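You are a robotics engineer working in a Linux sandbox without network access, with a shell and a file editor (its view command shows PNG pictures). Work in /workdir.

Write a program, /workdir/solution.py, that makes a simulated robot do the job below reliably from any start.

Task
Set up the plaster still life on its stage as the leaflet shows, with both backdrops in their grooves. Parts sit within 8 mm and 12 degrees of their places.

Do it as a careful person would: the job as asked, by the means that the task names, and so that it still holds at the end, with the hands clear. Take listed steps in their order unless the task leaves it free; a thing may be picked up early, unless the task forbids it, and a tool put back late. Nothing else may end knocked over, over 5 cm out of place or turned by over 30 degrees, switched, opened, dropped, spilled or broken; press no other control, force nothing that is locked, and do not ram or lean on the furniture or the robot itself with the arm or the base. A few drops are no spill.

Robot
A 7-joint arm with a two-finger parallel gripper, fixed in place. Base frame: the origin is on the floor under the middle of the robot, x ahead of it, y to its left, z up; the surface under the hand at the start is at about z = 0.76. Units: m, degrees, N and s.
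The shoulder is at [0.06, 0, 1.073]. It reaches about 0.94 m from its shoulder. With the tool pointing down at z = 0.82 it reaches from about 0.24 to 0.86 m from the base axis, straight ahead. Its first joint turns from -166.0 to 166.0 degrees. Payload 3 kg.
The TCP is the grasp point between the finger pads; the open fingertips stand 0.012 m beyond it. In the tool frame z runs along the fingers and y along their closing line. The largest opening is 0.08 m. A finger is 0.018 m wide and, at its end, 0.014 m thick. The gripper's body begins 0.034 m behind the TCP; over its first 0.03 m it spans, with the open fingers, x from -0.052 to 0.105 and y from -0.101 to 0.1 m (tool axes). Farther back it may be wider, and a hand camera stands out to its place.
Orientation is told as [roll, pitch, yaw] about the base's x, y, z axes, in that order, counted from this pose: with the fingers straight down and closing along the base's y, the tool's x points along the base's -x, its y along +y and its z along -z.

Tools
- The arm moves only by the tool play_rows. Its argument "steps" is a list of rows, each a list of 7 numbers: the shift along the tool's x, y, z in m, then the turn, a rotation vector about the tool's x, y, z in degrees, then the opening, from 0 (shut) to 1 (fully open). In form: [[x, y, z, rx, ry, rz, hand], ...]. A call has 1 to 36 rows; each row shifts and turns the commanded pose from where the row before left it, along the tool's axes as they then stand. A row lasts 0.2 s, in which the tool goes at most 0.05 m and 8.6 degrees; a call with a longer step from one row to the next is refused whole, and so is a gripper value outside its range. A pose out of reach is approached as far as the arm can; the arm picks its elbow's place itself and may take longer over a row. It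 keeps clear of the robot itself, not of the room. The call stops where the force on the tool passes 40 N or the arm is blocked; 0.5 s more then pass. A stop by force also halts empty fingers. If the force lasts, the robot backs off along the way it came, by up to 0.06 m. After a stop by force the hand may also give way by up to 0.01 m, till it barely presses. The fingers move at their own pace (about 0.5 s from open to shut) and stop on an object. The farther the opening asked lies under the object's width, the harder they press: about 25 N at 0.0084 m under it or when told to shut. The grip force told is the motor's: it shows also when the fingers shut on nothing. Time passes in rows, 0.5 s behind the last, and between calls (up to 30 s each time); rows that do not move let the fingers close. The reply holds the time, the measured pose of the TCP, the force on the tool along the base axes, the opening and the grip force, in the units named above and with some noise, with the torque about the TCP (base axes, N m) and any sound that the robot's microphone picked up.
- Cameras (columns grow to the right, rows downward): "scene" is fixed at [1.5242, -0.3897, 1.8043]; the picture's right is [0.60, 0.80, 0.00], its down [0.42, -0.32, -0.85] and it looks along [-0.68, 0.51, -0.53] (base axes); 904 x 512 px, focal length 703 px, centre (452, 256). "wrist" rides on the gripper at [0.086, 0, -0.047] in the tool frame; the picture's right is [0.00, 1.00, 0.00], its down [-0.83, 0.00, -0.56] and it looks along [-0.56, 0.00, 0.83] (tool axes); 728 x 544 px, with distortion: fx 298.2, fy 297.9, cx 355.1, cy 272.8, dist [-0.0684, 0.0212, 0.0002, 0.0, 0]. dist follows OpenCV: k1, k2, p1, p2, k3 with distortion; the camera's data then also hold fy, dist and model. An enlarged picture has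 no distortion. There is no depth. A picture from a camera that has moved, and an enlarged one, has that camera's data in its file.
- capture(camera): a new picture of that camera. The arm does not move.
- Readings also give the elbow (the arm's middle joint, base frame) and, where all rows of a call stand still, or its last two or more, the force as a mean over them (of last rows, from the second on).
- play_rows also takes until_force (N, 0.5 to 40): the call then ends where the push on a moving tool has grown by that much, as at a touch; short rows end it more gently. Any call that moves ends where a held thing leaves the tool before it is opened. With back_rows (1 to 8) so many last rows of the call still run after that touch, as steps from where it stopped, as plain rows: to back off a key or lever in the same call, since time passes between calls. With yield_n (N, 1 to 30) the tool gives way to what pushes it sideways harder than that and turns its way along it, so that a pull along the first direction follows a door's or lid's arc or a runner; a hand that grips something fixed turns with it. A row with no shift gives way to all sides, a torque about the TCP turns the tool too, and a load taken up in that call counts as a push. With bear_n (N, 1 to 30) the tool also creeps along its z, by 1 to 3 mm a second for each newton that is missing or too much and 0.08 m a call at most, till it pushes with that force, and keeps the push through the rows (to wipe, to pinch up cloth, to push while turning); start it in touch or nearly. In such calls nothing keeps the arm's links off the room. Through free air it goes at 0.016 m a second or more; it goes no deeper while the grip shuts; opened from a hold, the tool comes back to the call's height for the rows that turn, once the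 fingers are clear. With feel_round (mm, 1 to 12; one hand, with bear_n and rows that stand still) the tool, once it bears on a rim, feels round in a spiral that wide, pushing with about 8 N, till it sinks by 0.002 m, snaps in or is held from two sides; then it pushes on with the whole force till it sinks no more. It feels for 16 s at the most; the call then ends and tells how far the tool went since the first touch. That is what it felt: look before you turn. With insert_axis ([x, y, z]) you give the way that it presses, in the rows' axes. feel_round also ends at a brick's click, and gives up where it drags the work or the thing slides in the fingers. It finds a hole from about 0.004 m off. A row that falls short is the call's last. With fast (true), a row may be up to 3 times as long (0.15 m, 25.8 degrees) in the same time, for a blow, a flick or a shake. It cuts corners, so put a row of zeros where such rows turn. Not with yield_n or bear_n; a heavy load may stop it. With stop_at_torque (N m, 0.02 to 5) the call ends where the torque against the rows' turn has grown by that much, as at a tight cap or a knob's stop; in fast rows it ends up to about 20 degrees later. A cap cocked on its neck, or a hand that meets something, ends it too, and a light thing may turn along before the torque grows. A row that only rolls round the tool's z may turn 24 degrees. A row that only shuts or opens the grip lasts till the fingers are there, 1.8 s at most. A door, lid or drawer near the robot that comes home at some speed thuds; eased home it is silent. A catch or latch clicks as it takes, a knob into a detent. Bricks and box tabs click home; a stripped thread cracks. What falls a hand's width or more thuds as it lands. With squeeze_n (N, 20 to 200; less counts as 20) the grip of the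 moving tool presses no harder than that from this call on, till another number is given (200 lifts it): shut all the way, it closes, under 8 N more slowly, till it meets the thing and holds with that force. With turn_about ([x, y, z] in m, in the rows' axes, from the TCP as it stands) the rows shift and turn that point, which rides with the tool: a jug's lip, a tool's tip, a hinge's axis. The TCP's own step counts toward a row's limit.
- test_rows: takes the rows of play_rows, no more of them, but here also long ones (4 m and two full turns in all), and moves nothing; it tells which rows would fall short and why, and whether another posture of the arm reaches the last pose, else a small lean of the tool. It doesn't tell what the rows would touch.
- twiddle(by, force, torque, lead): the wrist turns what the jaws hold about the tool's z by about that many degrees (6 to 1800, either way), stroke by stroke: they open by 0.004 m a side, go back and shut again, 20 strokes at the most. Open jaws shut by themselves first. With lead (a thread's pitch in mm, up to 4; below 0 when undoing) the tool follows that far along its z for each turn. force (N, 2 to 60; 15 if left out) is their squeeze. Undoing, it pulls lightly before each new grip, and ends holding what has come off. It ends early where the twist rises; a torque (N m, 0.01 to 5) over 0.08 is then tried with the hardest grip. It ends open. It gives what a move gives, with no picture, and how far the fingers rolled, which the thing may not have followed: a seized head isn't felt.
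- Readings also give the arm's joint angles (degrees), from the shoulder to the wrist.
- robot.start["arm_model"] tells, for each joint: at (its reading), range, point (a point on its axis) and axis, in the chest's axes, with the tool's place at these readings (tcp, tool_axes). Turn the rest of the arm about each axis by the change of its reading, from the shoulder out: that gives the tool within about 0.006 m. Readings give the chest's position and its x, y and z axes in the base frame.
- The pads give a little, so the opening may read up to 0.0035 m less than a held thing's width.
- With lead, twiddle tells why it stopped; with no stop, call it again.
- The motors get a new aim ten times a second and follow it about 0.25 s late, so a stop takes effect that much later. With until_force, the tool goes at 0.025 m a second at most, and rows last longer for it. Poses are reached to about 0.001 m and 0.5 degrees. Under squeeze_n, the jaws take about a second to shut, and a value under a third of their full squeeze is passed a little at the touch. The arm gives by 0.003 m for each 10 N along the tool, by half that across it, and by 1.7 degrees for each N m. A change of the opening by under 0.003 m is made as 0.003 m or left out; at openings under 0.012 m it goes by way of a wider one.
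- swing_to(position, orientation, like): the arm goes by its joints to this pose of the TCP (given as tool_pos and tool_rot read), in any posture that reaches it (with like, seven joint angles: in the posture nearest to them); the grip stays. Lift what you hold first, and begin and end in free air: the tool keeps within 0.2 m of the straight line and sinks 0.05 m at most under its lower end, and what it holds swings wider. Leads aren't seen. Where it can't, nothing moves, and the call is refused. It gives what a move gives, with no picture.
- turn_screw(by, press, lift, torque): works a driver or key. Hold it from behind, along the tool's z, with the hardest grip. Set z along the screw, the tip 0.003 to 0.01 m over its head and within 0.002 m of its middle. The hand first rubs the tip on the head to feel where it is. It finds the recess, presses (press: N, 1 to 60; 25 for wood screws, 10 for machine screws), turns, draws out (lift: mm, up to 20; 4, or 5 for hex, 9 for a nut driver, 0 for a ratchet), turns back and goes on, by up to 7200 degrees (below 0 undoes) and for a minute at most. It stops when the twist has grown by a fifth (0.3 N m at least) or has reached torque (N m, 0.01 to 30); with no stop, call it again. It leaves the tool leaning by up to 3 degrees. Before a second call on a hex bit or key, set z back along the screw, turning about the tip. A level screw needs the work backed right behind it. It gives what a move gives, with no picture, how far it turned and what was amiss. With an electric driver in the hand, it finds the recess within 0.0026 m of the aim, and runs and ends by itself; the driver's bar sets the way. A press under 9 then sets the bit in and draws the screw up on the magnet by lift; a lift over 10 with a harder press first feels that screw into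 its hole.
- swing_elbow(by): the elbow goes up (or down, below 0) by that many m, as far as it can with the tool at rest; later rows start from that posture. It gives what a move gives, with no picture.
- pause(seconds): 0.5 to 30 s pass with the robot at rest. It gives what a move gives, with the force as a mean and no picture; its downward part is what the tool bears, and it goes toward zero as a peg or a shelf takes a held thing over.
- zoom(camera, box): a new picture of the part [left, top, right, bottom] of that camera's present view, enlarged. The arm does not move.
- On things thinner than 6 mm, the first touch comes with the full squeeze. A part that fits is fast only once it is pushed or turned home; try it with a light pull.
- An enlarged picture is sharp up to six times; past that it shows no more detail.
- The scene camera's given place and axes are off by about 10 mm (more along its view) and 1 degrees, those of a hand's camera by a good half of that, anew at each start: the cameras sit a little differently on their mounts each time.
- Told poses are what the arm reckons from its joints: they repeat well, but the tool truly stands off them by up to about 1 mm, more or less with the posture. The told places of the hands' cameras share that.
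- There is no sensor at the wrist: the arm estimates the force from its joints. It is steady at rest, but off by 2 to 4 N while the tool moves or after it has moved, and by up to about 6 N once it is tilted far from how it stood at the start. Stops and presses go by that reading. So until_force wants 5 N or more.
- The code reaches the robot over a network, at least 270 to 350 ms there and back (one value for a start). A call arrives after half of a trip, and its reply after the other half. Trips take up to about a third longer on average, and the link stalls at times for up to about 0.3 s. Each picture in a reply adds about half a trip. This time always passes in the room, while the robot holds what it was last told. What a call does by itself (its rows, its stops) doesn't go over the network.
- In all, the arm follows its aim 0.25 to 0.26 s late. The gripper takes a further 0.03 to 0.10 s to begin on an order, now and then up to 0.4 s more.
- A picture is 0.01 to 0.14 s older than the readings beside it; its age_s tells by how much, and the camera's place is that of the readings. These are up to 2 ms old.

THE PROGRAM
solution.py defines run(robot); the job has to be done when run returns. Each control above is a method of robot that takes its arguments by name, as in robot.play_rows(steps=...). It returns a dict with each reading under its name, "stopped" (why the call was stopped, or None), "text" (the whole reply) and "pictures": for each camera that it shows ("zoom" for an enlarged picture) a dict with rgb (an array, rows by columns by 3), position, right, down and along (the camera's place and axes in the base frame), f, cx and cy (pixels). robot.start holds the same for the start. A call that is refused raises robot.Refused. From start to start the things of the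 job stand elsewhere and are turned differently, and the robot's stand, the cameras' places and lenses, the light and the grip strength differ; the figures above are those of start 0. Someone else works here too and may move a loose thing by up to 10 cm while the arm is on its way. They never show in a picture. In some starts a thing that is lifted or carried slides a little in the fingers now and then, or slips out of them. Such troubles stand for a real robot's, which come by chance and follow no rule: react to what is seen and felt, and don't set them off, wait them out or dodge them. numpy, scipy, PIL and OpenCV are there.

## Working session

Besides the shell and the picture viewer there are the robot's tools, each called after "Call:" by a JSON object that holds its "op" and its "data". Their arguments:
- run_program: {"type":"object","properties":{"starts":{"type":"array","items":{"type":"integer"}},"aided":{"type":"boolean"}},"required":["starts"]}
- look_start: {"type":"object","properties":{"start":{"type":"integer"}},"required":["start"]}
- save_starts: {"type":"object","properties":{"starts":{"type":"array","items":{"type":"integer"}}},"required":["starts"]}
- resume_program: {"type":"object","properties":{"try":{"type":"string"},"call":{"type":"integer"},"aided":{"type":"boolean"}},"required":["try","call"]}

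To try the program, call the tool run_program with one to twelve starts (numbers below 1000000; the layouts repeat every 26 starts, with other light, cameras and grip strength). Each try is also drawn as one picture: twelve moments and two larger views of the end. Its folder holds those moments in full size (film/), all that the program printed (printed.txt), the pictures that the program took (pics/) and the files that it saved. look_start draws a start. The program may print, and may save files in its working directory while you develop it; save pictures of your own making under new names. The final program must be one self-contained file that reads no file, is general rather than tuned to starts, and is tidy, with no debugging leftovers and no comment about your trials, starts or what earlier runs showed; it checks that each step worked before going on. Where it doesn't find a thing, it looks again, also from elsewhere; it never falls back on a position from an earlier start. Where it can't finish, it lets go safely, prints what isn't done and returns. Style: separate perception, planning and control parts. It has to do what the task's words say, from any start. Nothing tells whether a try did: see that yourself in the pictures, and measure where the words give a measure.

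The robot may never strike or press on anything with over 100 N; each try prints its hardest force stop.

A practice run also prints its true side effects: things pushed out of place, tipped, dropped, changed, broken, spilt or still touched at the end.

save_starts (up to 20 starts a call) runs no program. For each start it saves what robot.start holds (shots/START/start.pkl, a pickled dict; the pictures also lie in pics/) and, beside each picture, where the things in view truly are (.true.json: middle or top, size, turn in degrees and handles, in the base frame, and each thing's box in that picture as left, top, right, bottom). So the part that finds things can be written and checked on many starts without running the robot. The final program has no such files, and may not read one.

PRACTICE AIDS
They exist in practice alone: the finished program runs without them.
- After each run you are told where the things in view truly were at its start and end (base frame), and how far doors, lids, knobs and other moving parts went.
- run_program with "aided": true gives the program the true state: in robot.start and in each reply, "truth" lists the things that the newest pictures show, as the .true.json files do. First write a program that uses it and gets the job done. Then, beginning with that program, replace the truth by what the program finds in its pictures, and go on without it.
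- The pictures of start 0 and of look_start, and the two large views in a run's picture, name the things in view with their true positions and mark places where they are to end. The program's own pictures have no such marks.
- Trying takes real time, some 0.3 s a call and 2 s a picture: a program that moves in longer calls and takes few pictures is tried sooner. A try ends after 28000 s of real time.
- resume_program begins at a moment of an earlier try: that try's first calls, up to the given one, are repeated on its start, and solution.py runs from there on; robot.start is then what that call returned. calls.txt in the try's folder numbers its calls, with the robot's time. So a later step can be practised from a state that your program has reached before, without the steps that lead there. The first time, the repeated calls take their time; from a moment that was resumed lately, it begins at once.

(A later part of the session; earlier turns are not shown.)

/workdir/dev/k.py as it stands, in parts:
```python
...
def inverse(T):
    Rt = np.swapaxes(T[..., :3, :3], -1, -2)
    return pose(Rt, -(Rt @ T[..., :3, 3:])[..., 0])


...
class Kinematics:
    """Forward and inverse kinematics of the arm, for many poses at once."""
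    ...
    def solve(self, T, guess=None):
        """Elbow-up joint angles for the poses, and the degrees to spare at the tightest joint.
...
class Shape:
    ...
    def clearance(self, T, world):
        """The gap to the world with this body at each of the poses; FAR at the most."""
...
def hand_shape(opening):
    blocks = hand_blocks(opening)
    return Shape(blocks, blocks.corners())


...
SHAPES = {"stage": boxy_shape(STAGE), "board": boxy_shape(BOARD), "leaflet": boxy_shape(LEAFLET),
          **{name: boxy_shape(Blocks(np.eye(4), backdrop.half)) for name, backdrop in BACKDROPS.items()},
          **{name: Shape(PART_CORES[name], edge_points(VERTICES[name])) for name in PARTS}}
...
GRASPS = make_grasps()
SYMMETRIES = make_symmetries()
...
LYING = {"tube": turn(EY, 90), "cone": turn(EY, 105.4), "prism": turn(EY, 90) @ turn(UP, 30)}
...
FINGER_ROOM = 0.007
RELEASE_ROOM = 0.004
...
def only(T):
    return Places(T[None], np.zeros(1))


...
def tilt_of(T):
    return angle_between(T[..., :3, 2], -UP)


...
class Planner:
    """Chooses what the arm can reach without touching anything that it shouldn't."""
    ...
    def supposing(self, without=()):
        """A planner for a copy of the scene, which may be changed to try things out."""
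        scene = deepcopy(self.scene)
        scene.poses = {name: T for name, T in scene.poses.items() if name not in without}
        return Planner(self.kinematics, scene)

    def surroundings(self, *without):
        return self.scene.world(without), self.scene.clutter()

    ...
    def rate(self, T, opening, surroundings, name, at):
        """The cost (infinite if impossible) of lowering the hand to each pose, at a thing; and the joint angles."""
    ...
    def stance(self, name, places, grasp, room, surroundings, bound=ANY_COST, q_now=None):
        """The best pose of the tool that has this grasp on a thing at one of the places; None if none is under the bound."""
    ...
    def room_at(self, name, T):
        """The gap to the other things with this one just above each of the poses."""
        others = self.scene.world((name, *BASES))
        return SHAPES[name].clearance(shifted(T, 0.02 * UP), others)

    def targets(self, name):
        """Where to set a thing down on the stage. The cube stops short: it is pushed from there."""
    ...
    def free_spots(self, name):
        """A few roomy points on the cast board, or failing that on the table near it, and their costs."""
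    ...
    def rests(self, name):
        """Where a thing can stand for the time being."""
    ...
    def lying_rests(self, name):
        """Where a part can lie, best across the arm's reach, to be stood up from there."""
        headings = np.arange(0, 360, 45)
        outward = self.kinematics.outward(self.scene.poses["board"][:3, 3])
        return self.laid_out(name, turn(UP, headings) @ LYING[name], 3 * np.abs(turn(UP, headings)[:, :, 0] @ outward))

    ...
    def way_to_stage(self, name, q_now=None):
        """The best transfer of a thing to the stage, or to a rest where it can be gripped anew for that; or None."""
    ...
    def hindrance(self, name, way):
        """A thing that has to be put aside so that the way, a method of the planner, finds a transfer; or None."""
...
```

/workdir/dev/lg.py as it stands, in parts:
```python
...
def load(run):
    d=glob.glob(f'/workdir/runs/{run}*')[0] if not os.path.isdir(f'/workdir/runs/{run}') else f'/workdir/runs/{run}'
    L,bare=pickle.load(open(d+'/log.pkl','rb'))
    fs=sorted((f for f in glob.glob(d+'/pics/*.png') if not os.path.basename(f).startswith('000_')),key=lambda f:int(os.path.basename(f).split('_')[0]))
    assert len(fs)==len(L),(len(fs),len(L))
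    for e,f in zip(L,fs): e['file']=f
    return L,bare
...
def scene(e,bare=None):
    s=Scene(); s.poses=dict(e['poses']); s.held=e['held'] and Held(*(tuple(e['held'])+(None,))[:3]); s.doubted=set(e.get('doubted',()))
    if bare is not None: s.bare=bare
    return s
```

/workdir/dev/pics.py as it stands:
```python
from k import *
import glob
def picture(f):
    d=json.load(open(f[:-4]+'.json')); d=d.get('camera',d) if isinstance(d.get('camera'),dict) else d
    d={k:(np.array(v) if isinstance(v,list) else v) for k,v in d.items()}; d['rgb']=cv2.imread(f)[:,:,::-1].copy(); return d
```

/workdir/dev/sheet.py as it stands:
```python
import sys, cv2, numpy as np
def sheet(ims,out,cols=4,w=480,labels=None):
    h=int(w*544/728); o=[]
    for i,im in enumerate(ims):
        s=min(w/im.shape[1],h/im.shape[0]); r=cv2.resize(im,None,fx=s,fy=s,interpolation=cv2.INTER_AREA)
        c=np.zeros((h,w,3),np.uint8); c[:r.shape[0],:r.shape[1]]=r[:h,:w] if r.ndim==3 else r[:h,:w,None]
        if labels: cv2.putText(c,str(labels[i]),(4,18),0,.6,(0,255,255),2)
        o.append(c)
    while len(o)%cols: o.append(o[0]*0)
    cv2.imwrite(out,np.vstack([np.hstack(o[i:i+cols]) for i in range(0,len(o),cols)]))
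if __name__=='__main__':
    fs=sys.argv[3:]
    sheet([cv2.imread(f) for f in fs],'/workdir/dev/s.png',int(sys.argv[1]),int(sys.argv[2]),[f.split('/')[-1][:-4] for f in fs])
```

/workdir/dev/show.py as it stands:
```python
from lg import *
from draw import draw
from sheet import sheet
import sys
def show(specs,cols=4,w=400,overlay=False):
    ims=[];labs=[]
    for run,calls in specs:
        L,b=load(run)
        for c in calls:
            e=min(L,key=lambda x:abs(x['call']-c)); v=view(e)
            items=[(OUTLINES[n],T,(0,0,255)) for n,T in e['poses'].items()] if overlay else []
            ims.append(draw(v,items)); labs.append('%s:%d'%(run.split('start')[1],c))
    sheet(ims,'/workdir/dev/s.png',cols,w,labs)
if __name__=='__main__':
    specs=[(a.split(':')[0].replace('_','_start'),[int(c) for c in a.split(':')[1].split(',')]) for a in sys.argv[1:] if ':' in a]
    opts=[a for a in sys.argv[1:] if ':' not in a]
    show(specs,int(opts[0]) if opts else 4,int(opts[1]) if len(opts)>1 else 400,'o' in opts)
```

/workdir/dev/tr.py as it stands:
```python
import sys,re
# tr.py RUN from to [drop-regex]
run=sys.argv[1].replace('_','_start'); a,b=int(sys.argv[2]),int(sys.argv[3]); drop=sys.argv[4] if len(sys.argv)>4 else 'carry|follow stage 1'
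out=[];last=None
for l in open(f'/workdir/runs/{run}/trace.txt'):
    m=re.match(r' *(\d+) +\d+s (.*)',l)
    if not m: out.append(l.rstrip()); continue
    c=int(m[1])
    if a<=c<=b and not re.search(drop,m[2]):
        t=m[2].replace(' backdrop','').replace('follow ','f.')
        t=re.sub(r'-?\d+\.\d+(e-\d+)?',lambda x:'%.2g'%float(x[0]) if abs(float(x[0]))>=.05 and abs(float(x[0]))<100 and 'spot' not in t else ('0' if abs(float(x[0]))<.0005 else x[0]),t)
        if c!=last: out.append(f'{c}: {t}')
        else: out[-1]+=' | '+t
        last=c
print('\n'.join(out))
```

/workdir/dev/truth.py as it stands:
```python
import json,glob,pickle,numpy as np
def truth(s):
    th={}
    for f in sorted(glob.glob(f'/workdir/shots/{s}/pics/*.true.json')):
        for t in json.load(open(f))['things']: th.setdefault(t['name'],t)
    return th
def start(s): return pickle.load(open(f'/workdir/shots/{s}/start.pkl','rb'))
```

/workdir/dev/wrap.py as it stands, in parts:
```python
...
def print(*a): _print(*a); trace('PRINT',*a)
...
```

Call:
{"op": "run_program", "data": {"starts": [3,14,1,4], "aided": true}}

```text
start 3: the program ran to its end; ended at 780 s after 308 calls; force stops 0; side effects: none; picture: runs/016_start3/film.png
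truly, at the start (base frame, m): still-life stage middle [0.517, 0.643, 0.769], turned 11.0 degrees; wide backdrop middle [0.123, 0.704, 0.834], turned -5.0 degrees; narrow backdrop middle [0.242, 0.656, 0.834], turned -5.0 degrees; plaster cube middle [0.117, 0.575, 0.8], turned -5.0 degrees; plaster tube middle [-0.044, 0.664, 0.78], turned -95.0 degrees; plaster cone middle [0.032, 0.55, 0.816], turned -129.0 degrees; plaster ball middle [0.384, 0.583, 0.782], turned -154.0 degrees; plaster prism middle [0.187, 0.543, 0.802], turned -125.0 degrees
truly, at the end (base frame, m): still-life stage middle [0.517, 0.642, 0.769], turned 11.0 degrees; wide backdrop middle [0.511, 0.717, 0.836], turned 11.0 degrees; narrow backdrop middle [0.408, 0.621, 0.836], turned -79.0 degrees; plaster cube middle [0.466, 0.655, 0.802], turned -50.0 degrees; plaster tube middle [0.573, 0.682, 0.812], turned -176.0 degrees; plaster cone middle [0.466, 0.657, 0.866], turned -160.0 degrees; plaster ball middle [0.573, 0.682, 0.864], turned 55.0 degrees; plaster prism middle [0.536, 0.6, 0.804], turned 11.0 degrees
truly, parts that move: eraser case lid turns from 0 (shut) to 120 (open) degrees: -0 at the start, -0 to -0 on the way, -0 at the end; sharpener crank turns from 0 (shut) to 360 (open) degrees: 0 at the start, 0 to 0 on the way, 0 at the end; plain ear cup turns from 0 (shut) to 95 (open) degrees: 0 at the start, 0 to 0 on the way, 0 at the end; keyed ear cup turns from 0 (shut) to 95 (open) degrees: 0 at the start, 0 to 0 on the way, 0 at the end; headphones power key slides from 0 (shut) to 1 (open) mm: -0 at the start, -0 to -0 on the way, -0 at the end
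Setback: the arm was stopped: stopped in row 6: the held thing left the tool; the commanded pose is now the measured one.
The still life is set up.

start 14: the program ran to its end; ended at 634 s after 252 calls; force stops 0; side effects: none; picture: runs/016_start14/film.png
truly, at the start (base frame, m): still-life stage middle [0.511, 0.542, 0.769], turned -177.0 degrees; wide backdrop middle [0.098, 0.606, 0.834], turned 2.0 degrees; narrow backdrop middle [0.222, 0.572, 0.834], turned 2.0 degrees; plaster cube middle [0.215, 0.444, 0.8], turned -94.0 degrees; plaster tube middle [0.123, 0.452, 0.81], turned 109.0 degrees; plaster cone middle [0.19, 0.514, 0.816], turned -168.0 degrees; plaster ball middle [0.259, 0.521, 0.798], turned 27.0 degrees; plaster prism middle [0.281, 0.624, 0.802], turned -120.0 degrees; cast board middle [0.145, 0.531, 0.768], turned 2.0 degrees
truly, at the end (base frame, m): still-life stage middle [0.511, 0.543, 0.769], turned -177.0 degrees; wide backdrop middle [0.507, 0.468, 0.836], turned 3.0 degrees; narrow backdrop middle [0.622, 0.549, 0.836], turned 93.0 degrees; plaster cube middle [0.561, 0.525, 0.802], turned 33.0 degrees; plaster tube middle [0.45, 0.511, 0.812], turned 152.0 degrees; plaster cone middle [0.561, 0.526, 0.866], turned 159.0 degrees; plaster ball middle [0.45, 0.511, 0.864], turned 10.0 degrees; plaster prism middle [0.495, 0.587, 0.804], turned 123.0 degrees; plain ear cup middle [0.801, 0.78, 0.801], turned to 0.0 degrees (shut 0.0, open 95.0); folding headphones middle [0.788, 0.818, 0.784], turned 0.0 degrees; eraser case lid middle [0.52, 0.897, 0.787], turned to -0.0 degrees (shut 0.0, open 120.0); still-life leaflet middle [0.268, 0.79, 0.893], turned 0.0 degrees
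truly, parts that move: sharpener crank turns from 0 (shut) to 360 (open) degrees: 0 at the start, 0 to 0 on the way, 0 at the end; eraser case lid turns from 0 (shut) to 120 (open) degrees: -0 at the start, -0 to -0 on the way, -0 at the end; plain ear cup turns from 0 (shut) to 95 (open) degrees: 0 at the start, 0 to 0 on the way, 0 at the end; keyed ear cup turns from 0 (shut) to 95 (open) degrees: 0 at the start, 0 to 0 on the way, 0 at the end
The still life is set up.

start 1: the program ran to its end; ended at 890 s after 332 calls; force stops 0; side effects: none; picture: runs/016_start1/film.png
truly, at the start (base frame, m): still-life stage middle [0.523, 0.591, 0.769], turned -146.0 degrees; wide backdrop middle [0.144, 0.664, 0.834], turned -3.0 degrees; narrow backdrop middle [0.265, 0.62, 0.834], turned -3.0 degrees; plaster cube middle [0.135, 0.464, 0.791], turned 93.0 degrees; plaster tube middle [-0.047, 0.582, 0.78], turned 92.0 degrees; plaster cone middle [-0.053, 0.525, 0.771], turned 28.0 degrees; plaster ball middle [0.251, 0.525, 0.798], turned -122.0 degrees; plaster prism middle [0.105, 0.545, 0.802], turned 128.0 degrees
truly, at the end (base frame, m): still-life stage middle [0.502, 0.57, 0.769], turned -146.0 degrees; wide backdrop middle [0.54, 0.501, 0.836], turned 34.0 degrees; narrow backdrop middle [0.59, 0.629, 0.836], turned -56.0 degrees; plaster cube middle [0.555, 0.578, 0.802], turned 154.0 degrees; plaster tube middle [0.467, 0.51, 0.812], turned -175.0 degrees; plaster cone middle [0.555, 0.578, 0.866], turned 114.0 degrees; plaster ball middle [0.467, 0.51, 0.864], turned -99.0 degrees; plaster prism middle [0.466, 0.6, 0.804], turned 34.0 degrees; cast board middle [0.185, 0.585, 0.768], turned -3.0 degrees; still-life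 leaflet middle [0.268, 0.84, 0.893], turned 0.0 degrees
truly, parts that move: sharpener crank turns from 0 (shut) to 360 (open) degrees: 0 at the start, 0 to 0 on the way, 0 at the end; plain ear cup turns from 0 (shut) to 95 (open) degrees: 0 at the start, 0 to 0 on the way, 0 at the end; keyed ear cup turns from 0 (shut) to 95 (open) degrees: 0 at the start, 0 to 0 on the way, 0 at the end; eraser case lid turns from 0 (shut) to 120 (open) degrees: -0 at the start, -0 to -0 on the way, -0 at the end
Setback: there is no way to move the tube.
Setback: there is no way to move the tube.
The still life is set up.

start 4: the program ran to its end; ended at 804 s after 332 calls; force stops 0; side effects: none; picture: runs/016_start4/film.png
truly, at the start (base frame, m): still-life stage middle [0.404, 0.604, 0.769], turned -173.0 degrees; wide backdrop middle [-0.026, 0.698, 0.834], turned 0.0 degrees; narrow backdrop middle [0.097, 0.66, 0.834], turned 0.0 degrees; plaster cube middle [-0.022, 0.538, 0.8], turned -4.0 degrees; plaster tube middle [0.212, 0.485, 0.78], turned 41.0 degrees; plaster cone middle [0.108, 0.491, 0.805], turned -177.0 degrees; plaster ball middle [0.25, 0.614, 0.782], turned 84.0 degrees; plaster prism middle [-0.198, 0.521, 0.781], turned -71.0 degrees; cast board middle [0.019, 0.622, 0.768], turned 0.0 degrees; still-life leaflet middle [0.118, 0.84, 0.893], turned 0.0 degrees
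truly, at the end (base frame, m): still-life stage middle [0.404, 0.604, 0.769], turned -173.0 degrees; wide backdrop middle [0.404, 0.533, 0.836], turned 7.0 degrees; narrow backdrop middle [0.513, 0.616, 0.836], turned 97.0 degrees; plaster cube middle [0.455, 0.588, 0.802], turned 36.0 degrees; plaster tube middle [0.346, 0.569, 0.812], turned 57.0 degrees; plaster cone middle [0.455, 0.588, 0.866], turned 130.0 degrees; plaster ball middle [0.346, 0.569, 0.864], turned -160.0 degrees; plaster prism middle [0.387, 0.648, 0.804], turned -53.0 degrees; plain ear cup middle [0.651, 0.83, 0.801], turned to 0.0 degrees (shut 0.0, open 95.0); folding headphones middle [0.638, 0.868, 0.784], turned 0.0 degrees; keyed ear cup middle [0.629, 0.922, 0.8], turned to 0.0 degrees (shut 0.0, open 95.0); eraser case lid middle [0.37, 0.947, 0.787], turned to -0.0 degrees (shut 0.0, open 120.0)
truly, parts that move: sharpener crank turns from 0 (shut) to 360 (open) degrees: 0 at the start, 0 to 0 on the way, 0 at the end; plain ear cup turns from 0 (shut) to 95 (open) degrees: 0 at the start, 0 to 0 on the way, 0 at the end; eraser case lid turns from 0 (shut) to 120 (open) degrees: -0 at the start, -0 to -0 on the way, -0 at the end; keyed ear cup turns from 0 (shut) to 95 (open) degrees: 0 at the start, 0 to 0 on the way, 0 at the end
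The still life is set up.
```

```bash
cd /workdir/dev; python tr.py 016_1 0 400 'carry|follow (stage|board)|seat|spot|grip|beside|down' | cut -c1-170
```

```text
4: overview stage 0.54 | overview 0.45 0.28
15: calibration 0.77 5 [-0.5,-2.4,-3.8]
23: f.wide 4 1.5 [0.,0.,0.] 0 | f.narrow 4 1.8 [-0.,0.,0.] 0 | STEP wide | wish [-0.02,-0.026,0.] | stage push 2.9 [-38.,-16,0.] 30 45
33: search stage 0.65 [-24,-9.] | stage push 1.3 [5.6,-28,0.] 15 68
42: search stage 0.66 [4.5,-12]
47: f.wide 2 1.4 [0.,-0.,-0.] 0 | f.prism 2 1.6 [0.011,-0.98,-0.12] 0.46 | plan wide True 0.0217 [0.,0.,43.] 0 99 0
71: f.wide 2 1.7 [0.,0.,0.] 0 | placed wide (0,0) | STEP narrow
75: f.narrow 2 1.7 [0.,-0.,0.] 0 | f.ball 2 1.8 [0.022,0.42,-0.25] 0 | plan narrow True 5.8 [-24,0.,52.] 30 90 0
96: felt [7.3,1.7,9.9] -0.2 [-1.,3.1,2.4]
103: f.narrow 2 1.6 [0.,0.,0.] 0 | placed narrow (0,0) | STEP cube
107: f.cube 2 1.4 [1,-0.31,0.083] 0.59 | f.prism 2 1.4 [-0.8,1.8,0.3] 0.72 | plan cube True 0.72 [2.7,0.,7.5] 1.8 143 0
110: f.cube 1 1.7 [0.15,0.27,0.] 0.0282
131: f.cube 2 2.5 [0.72,-0.4,0.] 0.067 | placed cube (0.000823,0.067)
134: f.cube 1 2.5 [0.068,-0.12,0.] 0.31
141: f.cube 2 2.4 [-1.2,-0.97,-0.] 0.29 | pushed [0.7,-19,0.]
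144: f.cube 1 2.5 [-0.1,-0.1,0.] 0.25
151: f.cube 2 2.1 [0.82,-1.1,0.] 0.1 | pushed [-0.031,0.98,0.] | STEP tube
155: f.tube 2 1.7 [0.78,-1.2,0.31] 0.4 | f.cone 2 1.5 [-0.045,-0.96,1.5] 1.2 | hindrance tube None | PRINT Setback: there is no way to move the tube. | STEP tube
159: f.tube 2 1.6 [-0.062,0.088,-0.63] 0.19 | f.cone 2 1.5 [0.16,-0.087,-0.88] 0.074 | hindrance tube None | PRINT Setback: there is no way to move the tube. | STEP tube
163: f.tube 2 1.7 [0.1,-0.21,0.6] 0.21 | f.cone 2 1.5 [0.45,-0.2,0.21] 0.84 | plan tube False 9.1 [0.,0.,18.] 50 96 0
166: f.tube 1 1.7 [-0.32,0.32,0.] 0.31
186: f.tube 2 1.7 [-7.2,0.9,-0.8] 0.052 | f.ball 2 1.6 [0.007,-0.28,0.016] 0 | placed tube (0.00731,0.052) | STEP tube
190: f.tube 2 1.7 [-0.089,-0.11,-0.32] 0.057 | f.ball 2 1.5 [-0.048,-0.26,-0.29] 0 | plan tube True 1.2 [0.,0.,27.] 0.11 106 0
193: f.tube 1 1.5 [-0.2,0.2,0.] 0
214: f.tube 2 1.7 [0.4,-1.5,0.] 0 | placed tube (0.0016,0) | STEP cone
218: f.cone 2 1.4 [-0.14,0.5,0.22] 0.59 | plan cone False 15 [-6.6,0.,-14] 34 119 33
221: f.cone 1 1.3 [0.17,-0.62,0.] 0.21
242: f.cone 2 0.46 [10,-10,-8.4] 7.7 | f.ball 2 1.7 [0.12,0.25,0.2] 0 | f.prism 2 1.7 [0.61,-0.65,-0.079] 0.37
246: f.cone 2 1.6 [-0.59,-0.61,0.6] 0.36 | f.ball 2 1.7 [-0.6,-0.59,0.67] 0 | f.prism 2 1.4 [-0.42,-0.55,0.095] 0.32 | placed cone (0.0333,33) | STEP cone
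250: f.cone 2 1.5 [0.65,0.2,-0.36] 0.5 | f.ball 2 1.7 [0.31,0.22,-0.34] 0 | plan cone True 3.2 [0.,0.,12.] 0.35 108 0
253: f.cone 1 1.6 [1.6,0.8,0.] 0.00248
273: f.cone 2 1.4 [0.18,0.45,0.] 0 | placed cone (0,0) | STEP ball
277: f.ball 2 1.8 [0.75,0.39,0.7] 0 | plan ball True 1.1 [0.,0.,2.] 0 125 0
280: f.ball 1 1.6 [0.034,-0.2,0.] 0
300: f.ball 2 1.5 [-0.011,0.054,0.] 0 | placed ball (0,0) | STEP prism
304: f.prism 2 1.6 [0.76,0.38,-0.044] 0.19 | plan prism True 1.3 [0.,0.,11.] 0.0201 127 0
307: f.prism 1 1.9 [0.23,0.036,0.] 0.081
326: f.prism 2 1.5 [-0.54,0.25,0.] 0.13 | placed prism (0.000597,0.13)
332: f.wide 3 1.3 [0.,-0.,0.] 0 | f.narrow 3 1.7 [0.,0.,0.] 0 | f.cube 3 1.9 [-0.17,0.85,0.] 0.13 | f.tube 3 1.4 [-0.19,0.32,0.] 0 | f.cone 3 1.5 [0.31,0.045,0.] 0 | f.ba
```

```bash
cd /workdir/dev; for s in 3 14 4; do echo == $s; grep -E "STEP|plan|PRINT|placed|pushed|hindr|STOP|real|felt|search|loose|wish" ../runs/016_start$s/trace.txt | cut -c1-150; done
```

```text
== 3
  23   70s STEP wide backdrop
  23   70s wish None
  27  100s plan wide backdrop True 2.81 [42.,0.,52.] 20 85.3 0
  53  165s placed wide backdrop (2.48e-16,4.83e-06)
  53  165s STEP narrow backdrop
  57  175s plan ball False 1.21 [0.,0.,2.] 0 98.4 0
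  79  229s placed ball (0.00097,0)
  79  229s STEP narrow backdrop
  83  242s plan narrow backdrop True 0 [0.,0.,43.] 0 96.2 0
 109  305s placed narrow backdrop (2e-16,6.04e-06)
 109  305s STEP cube
 113  315s plan cube True 0.604 [0.,0.,2.] 0.473 121 0
 123  336s STOP stopped in row 6: the held thing left the tool; the commanded pose is now the measured one
 123  336s PRINT Setback: the arm was stopped: stopped in row 6: the held thing left the tool; the commande
 125  341s STEP cube
 134  359s plan cube True 0.52 [0.,0.,2.] 0.414 119 0
 158  420s placed cube (0.00123,0.165)
 168  445s pushed [-0.3,-17.6,0.]
 178  471s pushed [-0.5,-2.1,0.]
 188  493s pushed [-0.323,-0.215,0.]
 188  493s STEP tube
 192  503s plan tube True 7.33 [0.,0.,18.] 50.7 65.5 0
 216  562s placed tube (0.000648,0)
 216  562s STEP cone
 220  571s plan cone True 3.36 [0.,0.,12.] 0.131 127 0
 245  630s placed cone (0.00186,0)
 245  630s STEP ball
 249  637s plan ball True 4.18 [0.,0.,6.] 0 114 0
 273  694s placed ball (0.00107,0)
 273  694s STEP prism
 277  703s plan prism True 1.41 [0.,0.,11.] 29.7 122 0
 302  766s placed prism (0.00142,0.197)
 308  779s PRINT The still life is set up.
 308  779s real 1.05e+03 cpu 83.3
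== 14
  23   74s STEP wide backdrop
  23   74s wish None
  27   92s plan wide backdrop True 0 [0.,0.,43.] 0 115 0
  53  157s placed wide backdrop (2.54e-16,3.42e-06)
  53  157s STEP narrow backdrop
  57  168s plan narrow backdrop True 0.35 [0.,0.,43.] 10 120 0
  78  233s felt [2.5,-3.9,12.2] -0.4 [-2.2,-0.2,0.1]
  85  250s placed narrow backdrop (2.48e-16,6.04e-06)
  85  250s STEP cube
  89  260s plan cube True 2.88 [2.7,0.,7.5] 20 136 0
 114  316s placed cube (0.000725,0.562)
 124  341s pushed [-0.8,-17.6,0.]
 134  364s pushed [-0.9,-1.7,0.]
 134  364s STEP tube
 138  373s plan tube True 1.48 [0.,0.,27.] 0.116 146 0
 161  428s placed tube (0.00136,0)
 161  428s STEP cone
 165  438s plan cone True 3.21 [0.,0.,12.] 0.373 131 0
 190  494s placed cone (0.00173,0)
 190  494s STEP ball
 194  504s plan ball True 1.07 [0.,0.,2.] 0 125 0
 218  555s placed ball (0.000195,0)
 218  555s STEP prism
 222  565s plan prism True 1.13 [0.,0.,11.] 0.27 101 0
 246  618s placed prism (0.0018,0.187)
 252  634s PRINT The still life is set up.
 252  634s real 916 cpu 68.9
== 4
  23   70s STEP wide backdrop
  23   70s wish None
  27   94s plan wide backdrop True 0 [0.,0.,43.] 0 89.6 0
  53  160s placed wide backdrop (1.67e-16,5.66e-06)
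  53  160s STEP narrow backdrop
  57  171s plan narrow backdrop True 0.0691 [0.,0.,43.] 0 102 0
  81  232s placed narrow backdrop (3.33e-16,7.04e-06)
  81  232s STEP cube
  85  242s plan cube True 4.34 [2.7,0.,7.5] 20.2 111 0
 109  295s placed cube (0.00119,0.184)
 119  320s pushed [-1.2,-18.8,0.]
 129  343s pushed [-0.813,-0.557,0.]
 129  343s STEP tube
 133  354s hindrance tube cone
 137  363s plan cone False 0.899 [0.,0.,12.] 3.86 141 0
 161  416s placed cone (0.0026,0.217)
 161  416s STEP tube
 165  425s plan tube False 10.1 [0.,0.,18.] 30.7 118 7.2
 189  484s placed tube (0.00561,7.11)
 189  484s STEP tube
 193  491s plan tube True 1.25 [0.,0.,27.] 0.124 105 0
 215  538s placed tube (0.000165,0)
 215  538s STEP cone
 219  548s plan cone True 3.21 [0.,0.,12.] 0.321 113 0
 242  600s placed cone (0.00238,0)
 242  600s STEP ball
 246  610s plan ball True 2.14 [0.,0.,6.] 0 105 0
 270  664s placed ball (0.000416,0)
 270  664s STEP prism
 274  674s plan prism False 7.89 [0.,0.,11.] 49.9 102 8
 298  731s placed prism (0.0072,7.9)
 298  731s STEP prism
 302  738s plan prism True 1.46 [0.,0.,19.] 10.1 115 0
 326  792s placed prism (0.000828,0.278)
 332  804s PRINT The still life is set up.
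 332  804s real 1.1e+03 cpu 88.5
```

```bash
cd /workdir/dev; for s in 3 14 1 4; do echo == $s; grep -E "grip.*backdrop|beside|down [^[]*\[.*\] .* \[.*\]$|felt|seat" ../runs/016_start$s/trace.txt | grep -v "set down" | cut -c1-150; done; sed -n 55,90p ../runs/016_start14/calls.txt | cut -c1-250; cat p2.py | head -40
```

```text
== 3
  23   70s seat wide backdrop [0.616,0.383,0.377,0.395] [0.705,0.17,0.]
  23   70s seat narrow backdrop [0.711,0.341,0.357,0.391] [0.27,0.272,0.]
  27  100s seat wide backdrop [0.61,0.397,0.344,0.52] [0.256,0.107,0.]
  35  120s grip wide backdrop 0.0036 0.004 [0.1,0.1,0.7]
  42  141s beside 12 True
  46  151s down [-4.3,0.5,11.1] 0.1 [-0.5,-2.1,2.2]
  53  165s seat wide backdrop [0.678,0.344,0.427,0.476] [-0.96,-0.545,0.]
  83  242s seat narrow backdrop [0.747,0.306,0.273,0.411] [-0.553,1.105,0.]
  91  259s grip narrow backdrop 0.0036 0.004 [0.6,0.6,0.9]
  98  279s beside 12.5 True
 102  288s down [-0.,0.3,12.] 0 [-0.8,-0.1,2.2]
 109  305s seat narrow backdrop [0.749,0.369,0.288,0.372] [-0.9,4.1,0.]
 308  779s seat wide backdrop [0.549,0.379,0.376,0.405] [-0.753,0.179,0.]
 308  779s seat narrow backdrop [0.808,0.379,0.398,0.464] [-1.1,3.4,0.]
== 14
  23   74s seat wide backdrop [0.576,0.408,0.403,0.441] [1.191,-0.018,0.]
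  23   74s seat narrow backdrop [0.713,0.37,0.372,0.413] [0.537,-0.093,0.]
  27   92s seat wide backdrop [0.668,0.463,0.452,0.576] [0.028,0.17,0.]
  35  109s grip wide backdrop 0.0038 0.004 [0.,1.,0.6]
  42  132s beside 12.1 True
  46  142s down [-0.5,-0.7,12.1] -0.1 [1.,0.3,0.]
  53  157s seat wide backdrop [0.627,0.32,0.32,0.367] [0.476,-0.314,0.]
  57  168s seat narrow backdrop [0.65,0.25,0.198,0.364] [0.325,1.382,0.]
  65  185s grip narrow backdrop 0.0034 0.004 [-0.1,1.,-0.2]
  72  206s beside 12 True
  76  213s down [0.695,-0.493,0.791] 11.1 [0.2,-0.7,0.3]
  78  233s felt [2.5,-3.9,12.2] -0.4 [-2.2,-0.2,0.1]
  85  250s seat narrow backdrop [0.647,0.254,0.296,0.317] [-0.7,2.5,0.]
 252  634s seat wide backdrop [0.593,0.341,0.338,0.403] [0.033,-0.061,0.]
 252  634s seat narrow backdrop [0.736,0.308,0.307,0.408] [-0.7,2.6,0.]
== 1
  23   70s seat wide backdrop [0.53,0.343,0.333,0.38] [0.856,0.636,0.]
  23   70s seat narrow backdrop [0.625,0.374,0.359,0.346] [0.746,0.142,0.]
  47  171s seat wide backdrop [0.508,0.357,0.323,0.413] [0.262,0.059,0.]
  53  186s grip wide backdrop 0.0038 0.004 [-0.1,2.7,2.2]
  60  210s beside 12.3 True
  64  219s down [-0.2,-0.5,12.] 0 [0.1,-0.6,0.6]
  71  236s seat wide backdrop [0.6,0.254,0.301,0.393] [-0.6,3.3,0.]
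  75  246s seat narrow backdrop [0.603,0.364,0.369,0.368] [0.89,0.744,0.]
  83  273s grip narrow backdrop 0.0036 0.004 [-0.9,3.9,-1.5]
  90  293s beside 12 True
  94  300s down [0.576,0.02,1.053] 10.8 [-0.4,1.9,1.9]
  96  320s felt [7.3,1.7,9.9] -0.2 [-1.,3.1,2.4]
 103  336s seat narrow backdrop [0.563,0.307,0.291,0.299] [-3.3,-1.1,0.]
 332  889s seat wide backdrop [0.461,0.326,0.274,0.295] [-0.9,2.9,0.]
 332  889s seat narrow backdrop [0.599,0.248,0.264,0.269] [-0.254,-1.227,0.]
== 4
  23   70s seat wide backdrop [0.595,0.388,0.376,0.47] [1.,-1.5,0.]
  23   70s seat narrow backdrop [0.541,0.304,0.342,0.367] [1.08,-0.524,0.]
  27   94s seat wide backdrop [0.617,0.325,0.354,0.414] [0.171,0.409,0.]
  35  110s grip wide backdrop 0.0036 0.004 [-1.,0.5,0.6]
  42  135s beside 12.2 True
  46  144s down [0.4,-0.2,12.] 0 [-0.1,-1.2,1.1]
  53  160s seat wide backdrop [0.737,0.269,0.329,0.377] [-0.3,-3.8,0.]
  57  171s seat narrow backdrop [0.616,0.339,0.342,0.328] [0.244,1.072,0.]
  63  185s grip narrow backdrop 0.0036 0.004 [-0.2,0.9,1.4]
  70  206s beside 12.2 True
  74  215s down [-0.2,-0.9,12.3] -0.3 [0.,0.,1.2]
  81  232s seat narrow backdrop [0.633,0.259,0.297,0.305] [0.5,2.,0.]
 332  804s seat wide backdrop [0.611,0.31,0.298,0.331] [0.4,-4.,0.]
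 332  804s seat narrow backdrop [0.738,0.357,0.323,0.395] [0.,1.7,0.]
55 162.2 s zoom
56 168.5 s play_rows
57 168.8 s zoom
58 171.3 s play_rows
59 175.5 s play_rows
60 175.8 s zoom
61 177.8 s play_rows
62 180.5 s play_rows
63 181.9 s play_rows
64 183.3 s play_rows
65 184.9 s play_rows
66 188.3 s play_rows
67 195.1 s play_rows
68 195.4 s zoom
69 198.1 s play_rows
70 198.4 s zoom
71 200.9 s play_rows
72 206.4 s play_rows
73 208.0 s play_rows
74 209.4 s play_rows
75 210.8 s play_rows
76 213.4 s play_rows
77 231.4 s play_rows
78 233.3 s play_rows
79 234.9 s play_rows
80 237.8 s play_rows
81 239.6 s play_rows
82 243.7 s play_rows
83 244.0 s zoom
84 250.4 s play_rows
85 250.7 s zoom
86 256.4 s play_rows
87 256.6 s zoom
88 260.1 s play_rows
89 260.4 s zoom
90 263.6 s play_rows
from lg import *
from truth import start
import sys
def dry(run,verbose=True):
    L,b=load(run); e=next((x for x in L if all(n in x['poses'] for n in PLACES)),None)
    if e is None: print(run,'no full scene'); return
    sc=scene(e,b); K=Kinematics(start(int(run.split('start')[1])%26)); P=Planner(K,sc); N=Navigator(K,sc); q=K.solve(e['tool'])[0][0]
    todo=list(PLACES); t0=time.time(); w=P.stage_wish(todo,.045); out=['wish %s %.0fs'%(None if w is None else round(np.linalg.norm(w)*1000),time.time()-t0)]
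    if w is not None: sc.move_base('stage',shifted(sc.poses['stage'],w))
    for it in range(14):
        if not todo: break
        n=todo[0]; t0=time.time(); way=Planner.way_to_stage; st=P.stranded_by(n,todo)
        if st: n,way=st,Planner.way_aside
        plan=way(P,n,q)
        if plan is None:
            h=P.hindrance(n,way); out.append(f'{n}: hindrance {h}')
            if h is None: break
            n,way=h,Planner.way_aside; plan=way(P,n,q)
            if plan is None: out.append('stuck'); break
        t1=time.time(); del sc.poses[n]; sc.held=Held(n,inverse(plan.grasp.tool),plan.grasp)
        s=P.stance(n,only(plan.target),plan.grasp,RELEASE_ROOM,P.surroundings(),q_now=plan.pick.joints)
        a=shifted(plan.pick.tool,CARRY_HOVER*UP); g=shifted(s.tool,CARRY_HOVER*way_out(s.tool))
        r=N.route(a,K.solve(a,plan.pick.joints)[0][0],g,K.solve(g,s.joints)[0][0],N.load(plan.grasp.width)); sc.held=None
        on=sc.is_over('stage',plan.target); sc.poses[n]=sc.goal(n) if on else plan.target
        if not on and n in SAFE_LEAN and plan.target[2,2]>.7: sc.poses[n]=pose(None,np.append(plan.target[:2,3],BOARD_TOP+HALF_HEIGHT[n]))
        if on: todo.remove(n)
        out.append('%s%s c%.1f z%d t%d/%d%s %.0f+%.0fs%s'%(n[:4],'' if on else '>rest',plan.cost,plan.grasp.tool[2,3]*1000,tilt_of(plan.pick.tool),tilt_of(s.tool),'' if on else ' lean%d'%angle_between(plan.target[:3,2],UP),t1-t0,time.time()-t1,'' if r else ' NOROUTE'))
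    print(run,'LEFT '+str(todo) if todo else 'ok',' | '.join(out),flush=True)
for r in sys.argv[1:]: dry(r)
```

```bash
cd /workdir/dev; cat > d1.py <<'EOF'
from lg import *
from truth import start
import sys
run,call,name=sys.argv[1],int(sys.argv[2]),sys.argv[3]
L,b=load(run); e=next(x for x in L if x['call']>call)
sc=scene(e,b); K=Kinematics(start(int(run.split('start')[1])%26)); P=Planner(K,sc)
for n,T in sc.poses.items(): print(n,T[:3,3].round(3),T[:3,2].round(2))
print('room',P.room_at(name,sc.poses[name][None]))
around=P.surroundings(name)
tg=P.targets(name); rs=P.rests(name); ls=P.lying_rests(name) if name in LYING else None
print(P.free_spots(name))
for g in GRASPS[name]:
    pk=P.stance(name,only(sc.poses[name]),g,FINGER_ROOM,around)
    if pk:
        f=lambda p: (lambda s: '-' if s is None else '%.1f t%d'%(s.cost,tilt_of(s.tool)))(P.stance(name,p,g,RELEASE_ROOM,around)) if p is not None else ''
        print(g.tool[:3,3].round(3),'gt %.0f'%tilt_of(g.tool),'pick %.1f t%d'%(pk.cost,tilt_of(pk.tool)),'| stage',f(tg),'| rest',f(rs),'| lying',f(ls))
EOF
python d1.py 016_start1 155 tube; python show.py 016_1:153,155,157,161 2 600 o
```

```text
stage [0.501 0.572 0.778] [0. 0. 1.]
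leaflet [0.268 0.745 0.76 ] [0. 0. 1.]
board [0.185 0.585 0.776] [0. 0. 1.]
ball [0.252 0.525 0.797] [0. 0. 1.]
prism [0.105 0.546 0.801] [ 0. -0.  1.]
cone [-0.054  0.526  0.772] [-0.97  0.07 -0.23]
tube [-0.047  0.582  0.78 ] [1.   0.03 0.  ]
wide backdrop [0.536 0.505 0.836] [0. 0. 1.]
narrow backdrop [0.591 0.631 0.836] [0. 0. 1.]
cube [0.555 0.579 0.802] [0. 0. 1.]
room [0.01915342]
(array([[0.18789805, 0.63035199, 0.776     ],
       [0.06808086, 0.63697319, 0.776     ],
       [0.1837598 , 0.55546624, 0.776     ],
       [0.27776094, 0.62538609, 0.776     ]]), array([1.18324339, 1.73324895, 2.61429691, 3.04881668]))
```

View /workdir/dev/s.png

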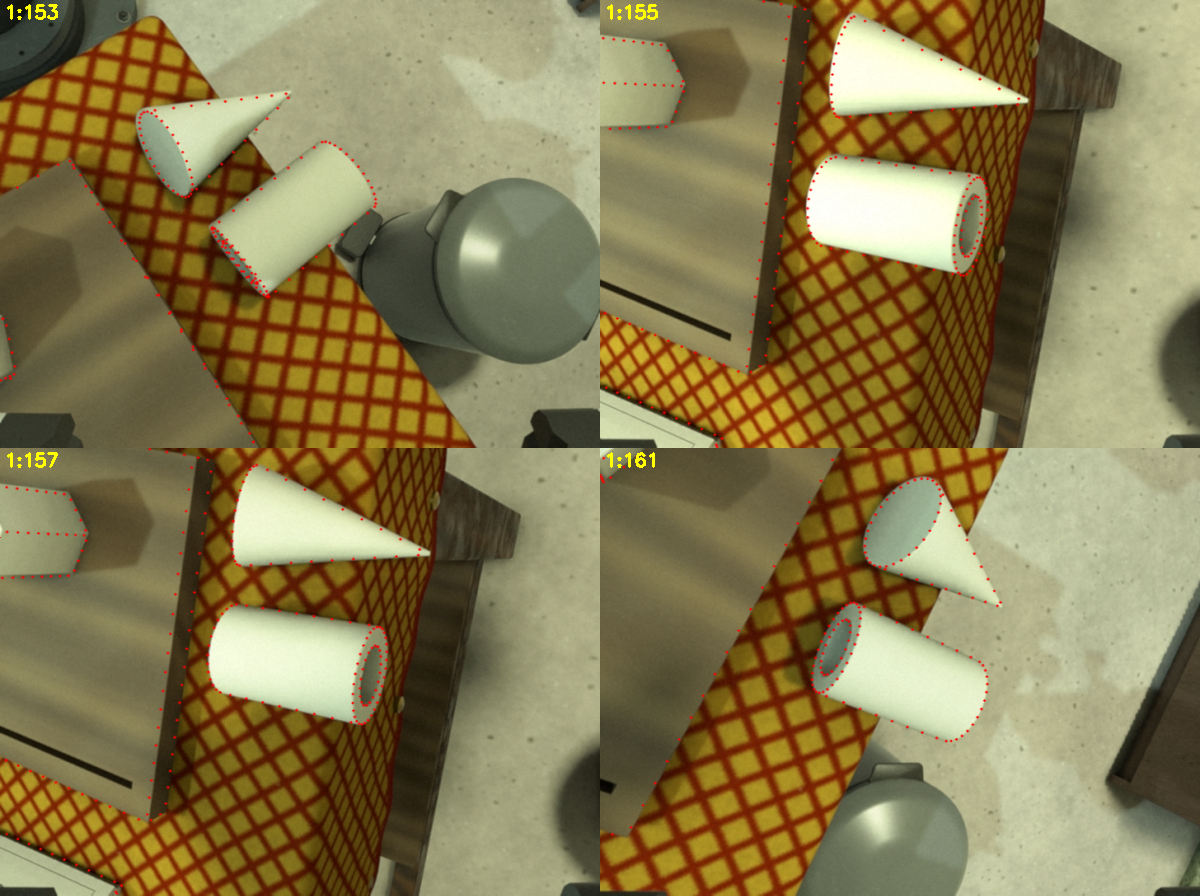

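```bash
cd /workdir/dev; cat >> d1.py <<'EOF'
print('way',P.way_to_stage(name) is not None, 'hind',P.hindrance(name,Planner.way_to_stage))
if len(sys.argv)>4:
    Q=P.supposing(without=sys.argv[4:]); print('without', Q.way_to_stage(name))
    around=Q.surroundings(name); world=around[0]
    for g in GRASPS[name]:
        T=sc.poses[name]@SYMMETRIES[name]@g.tool; T=T[tilt_of(T)<68]
        if not len(T): continue
        h=hand_shape(g.span+2*FINGER_ROOM); gap=h.clearance(T,world); own=h.clearance(inverse(sc.poses[name])@T,SHAPES[name]); q,sp=K.solve(T)
        c,_=Q.rate(T,g.span+2*FINGER_ROOM,around,name,sc.poses[name]); i=np.argmax(gap)
        print(g.tool[:3,3].round(3),'gt %.0f'%tilt_of(g.tool),'gap %.4f own %.4f spare %.0f cost %.1f'%(gap[i],own[i],sp[i],c.min()))
EOF
python d1.py 016_start1 155 tube cone | tail -52
```

```text
stage [0.501 0.572 0.778] [0. 0. 1.]
leaflet [0.268 0.745 0.76 ] [0. 0. 1.]
board [0.185 0.585 0.776] [0. 0. 1.]
ball [0.252 0.525 0.797] [0. 0. 1.]
prism [0.105 0.546 0.801] [ 0. -0.  1.]
cone [-0.054  0.526  0.772] [-0.97  0.07 -0.23]
tube [-0.047  0.582  0.78 ] [1.   0.03 0.  ]
wide backdrop [0.536 0.505 0.836] [0. 0. 1.]
narrow backdrop [0.591 0.631 0.836] [0. 0. 1.]
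cube [0.555 0.579 0.802] [0. 0. 1.]
room [0.01915342]
(array([[0.18789805, 0.63035199, 0.776     ],
       [0.06808086, 0.63697319, 0.776     ],
       [0.1837598 , 0.55546624, 0.776     ],
       [0.27776094, 0.62538609, 0.776     ]]), array([1.18324339, 1.73324895, 2.61429691, 3.04881668]))
way False hind None
without None
[0.    0.    0.008] gt 30 gap -0.0056 own 0.0010 spare 47 cost inf
[0.    0.    0.008] gt 30 gap -0.0400 own 0.0010 spare 16 cost inf
[0.    0.    0.018] gt 30 gap -0.0056 own 0.0070 spare 46 cost inf
[0.    0.    0.018] gt 30 gap -0.0400 own 0.0055 spare 16 cost inf
[0.    0.    0.008] gt 40 gap 0.0021 own 0.0006 spare 49 cost inf
[0.    0.    0.008] gt 40 gap -0.0273 own 0.0006 spare 57 cost inf
[0.    0.    0.018] gt 40 gap 0.0021 own 0.0070 spare 49 cost inf
[0.    0.    0.018] gt 40 gap -0.0273 own 0.0070 spare 57 cost inf
[0.    0.    0.008] gt 50 gap 0.0018 own 0.0012 spare 52 cost inf
[0.    0.    0.008] gt 50 gap -0.0109 own 0.0012 spare 60 cost inf
[0.    0.    0.018] gt 50 gap 0.0018 own 0.0070 spare 51 cost inf
[0.    0.    0.018] gt 50 gap -0.0109 own 0.0070 spare 60 cost inf
[0.    0.    0.027] gt 30 gap -0.0056 own 0.0070 spare 45 cost inf
[0.    0.    0.027] gt 30 gap -0.0400 own 0.0055 spare 16 cost inf
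[0.    0.    0.008] gt 60 gap 0.0019 own 0.0028 spare 61 cost inf
[0.    0.    0.008] gt 60 gap 0.0019 own 0.0028 spare -11 cost inf
[0.    0.    0.027] gt 40 gap 0.0021 own 0.0070 spare 48 cost inf
[0.    0.    0.027] gt 40 gap -0.0272 own 0.0070 spare 57 cost inf
[0.    0.    0.018] gt 60 gap 0.0019 own 0.0070 spare 61 cost inf
[0.    0.    0.018] gt 60 gap 0.0018 own 0.0070 spare -11 cost inf
[0.    0.    0.027] gt 50 gap 0.0018 own 0.0070 spare 51 cost inf
[0.    0.    0.027] gt 50 gap -0.0109 own 0.0070 spare 59 cost inf
[0.    0.    0.008] gt 70 gap 0.0024 own 0.0054 spare 50 cost inf
[0.    0.    0.008] gt 70 gap 0.0024 own 0.0054 spare 61 cost inf
[0.    0.    0.018] gt 70 gap 0.0024 own 0.0070 spare 51 cost inf
[0.    0.    0.018] gt 70 gap 0.0024 own 0.0070 spare 61 cost inf
[0.    0.    0.027] gt 60 gap 0.0019 own 0.0070 spare 61 cost inf
[0.    0.    0.027] gt 60 gap 0.0018 own 0.0070 spare -11 cost inf
[0.    0.    0.027] gt 70 gap 0.0024 own 0.0070 spare 52 cost inf
[0.    0.    0.027] gt 70 gap 0.0024 own 0.0070 spare 61 cost inf
```

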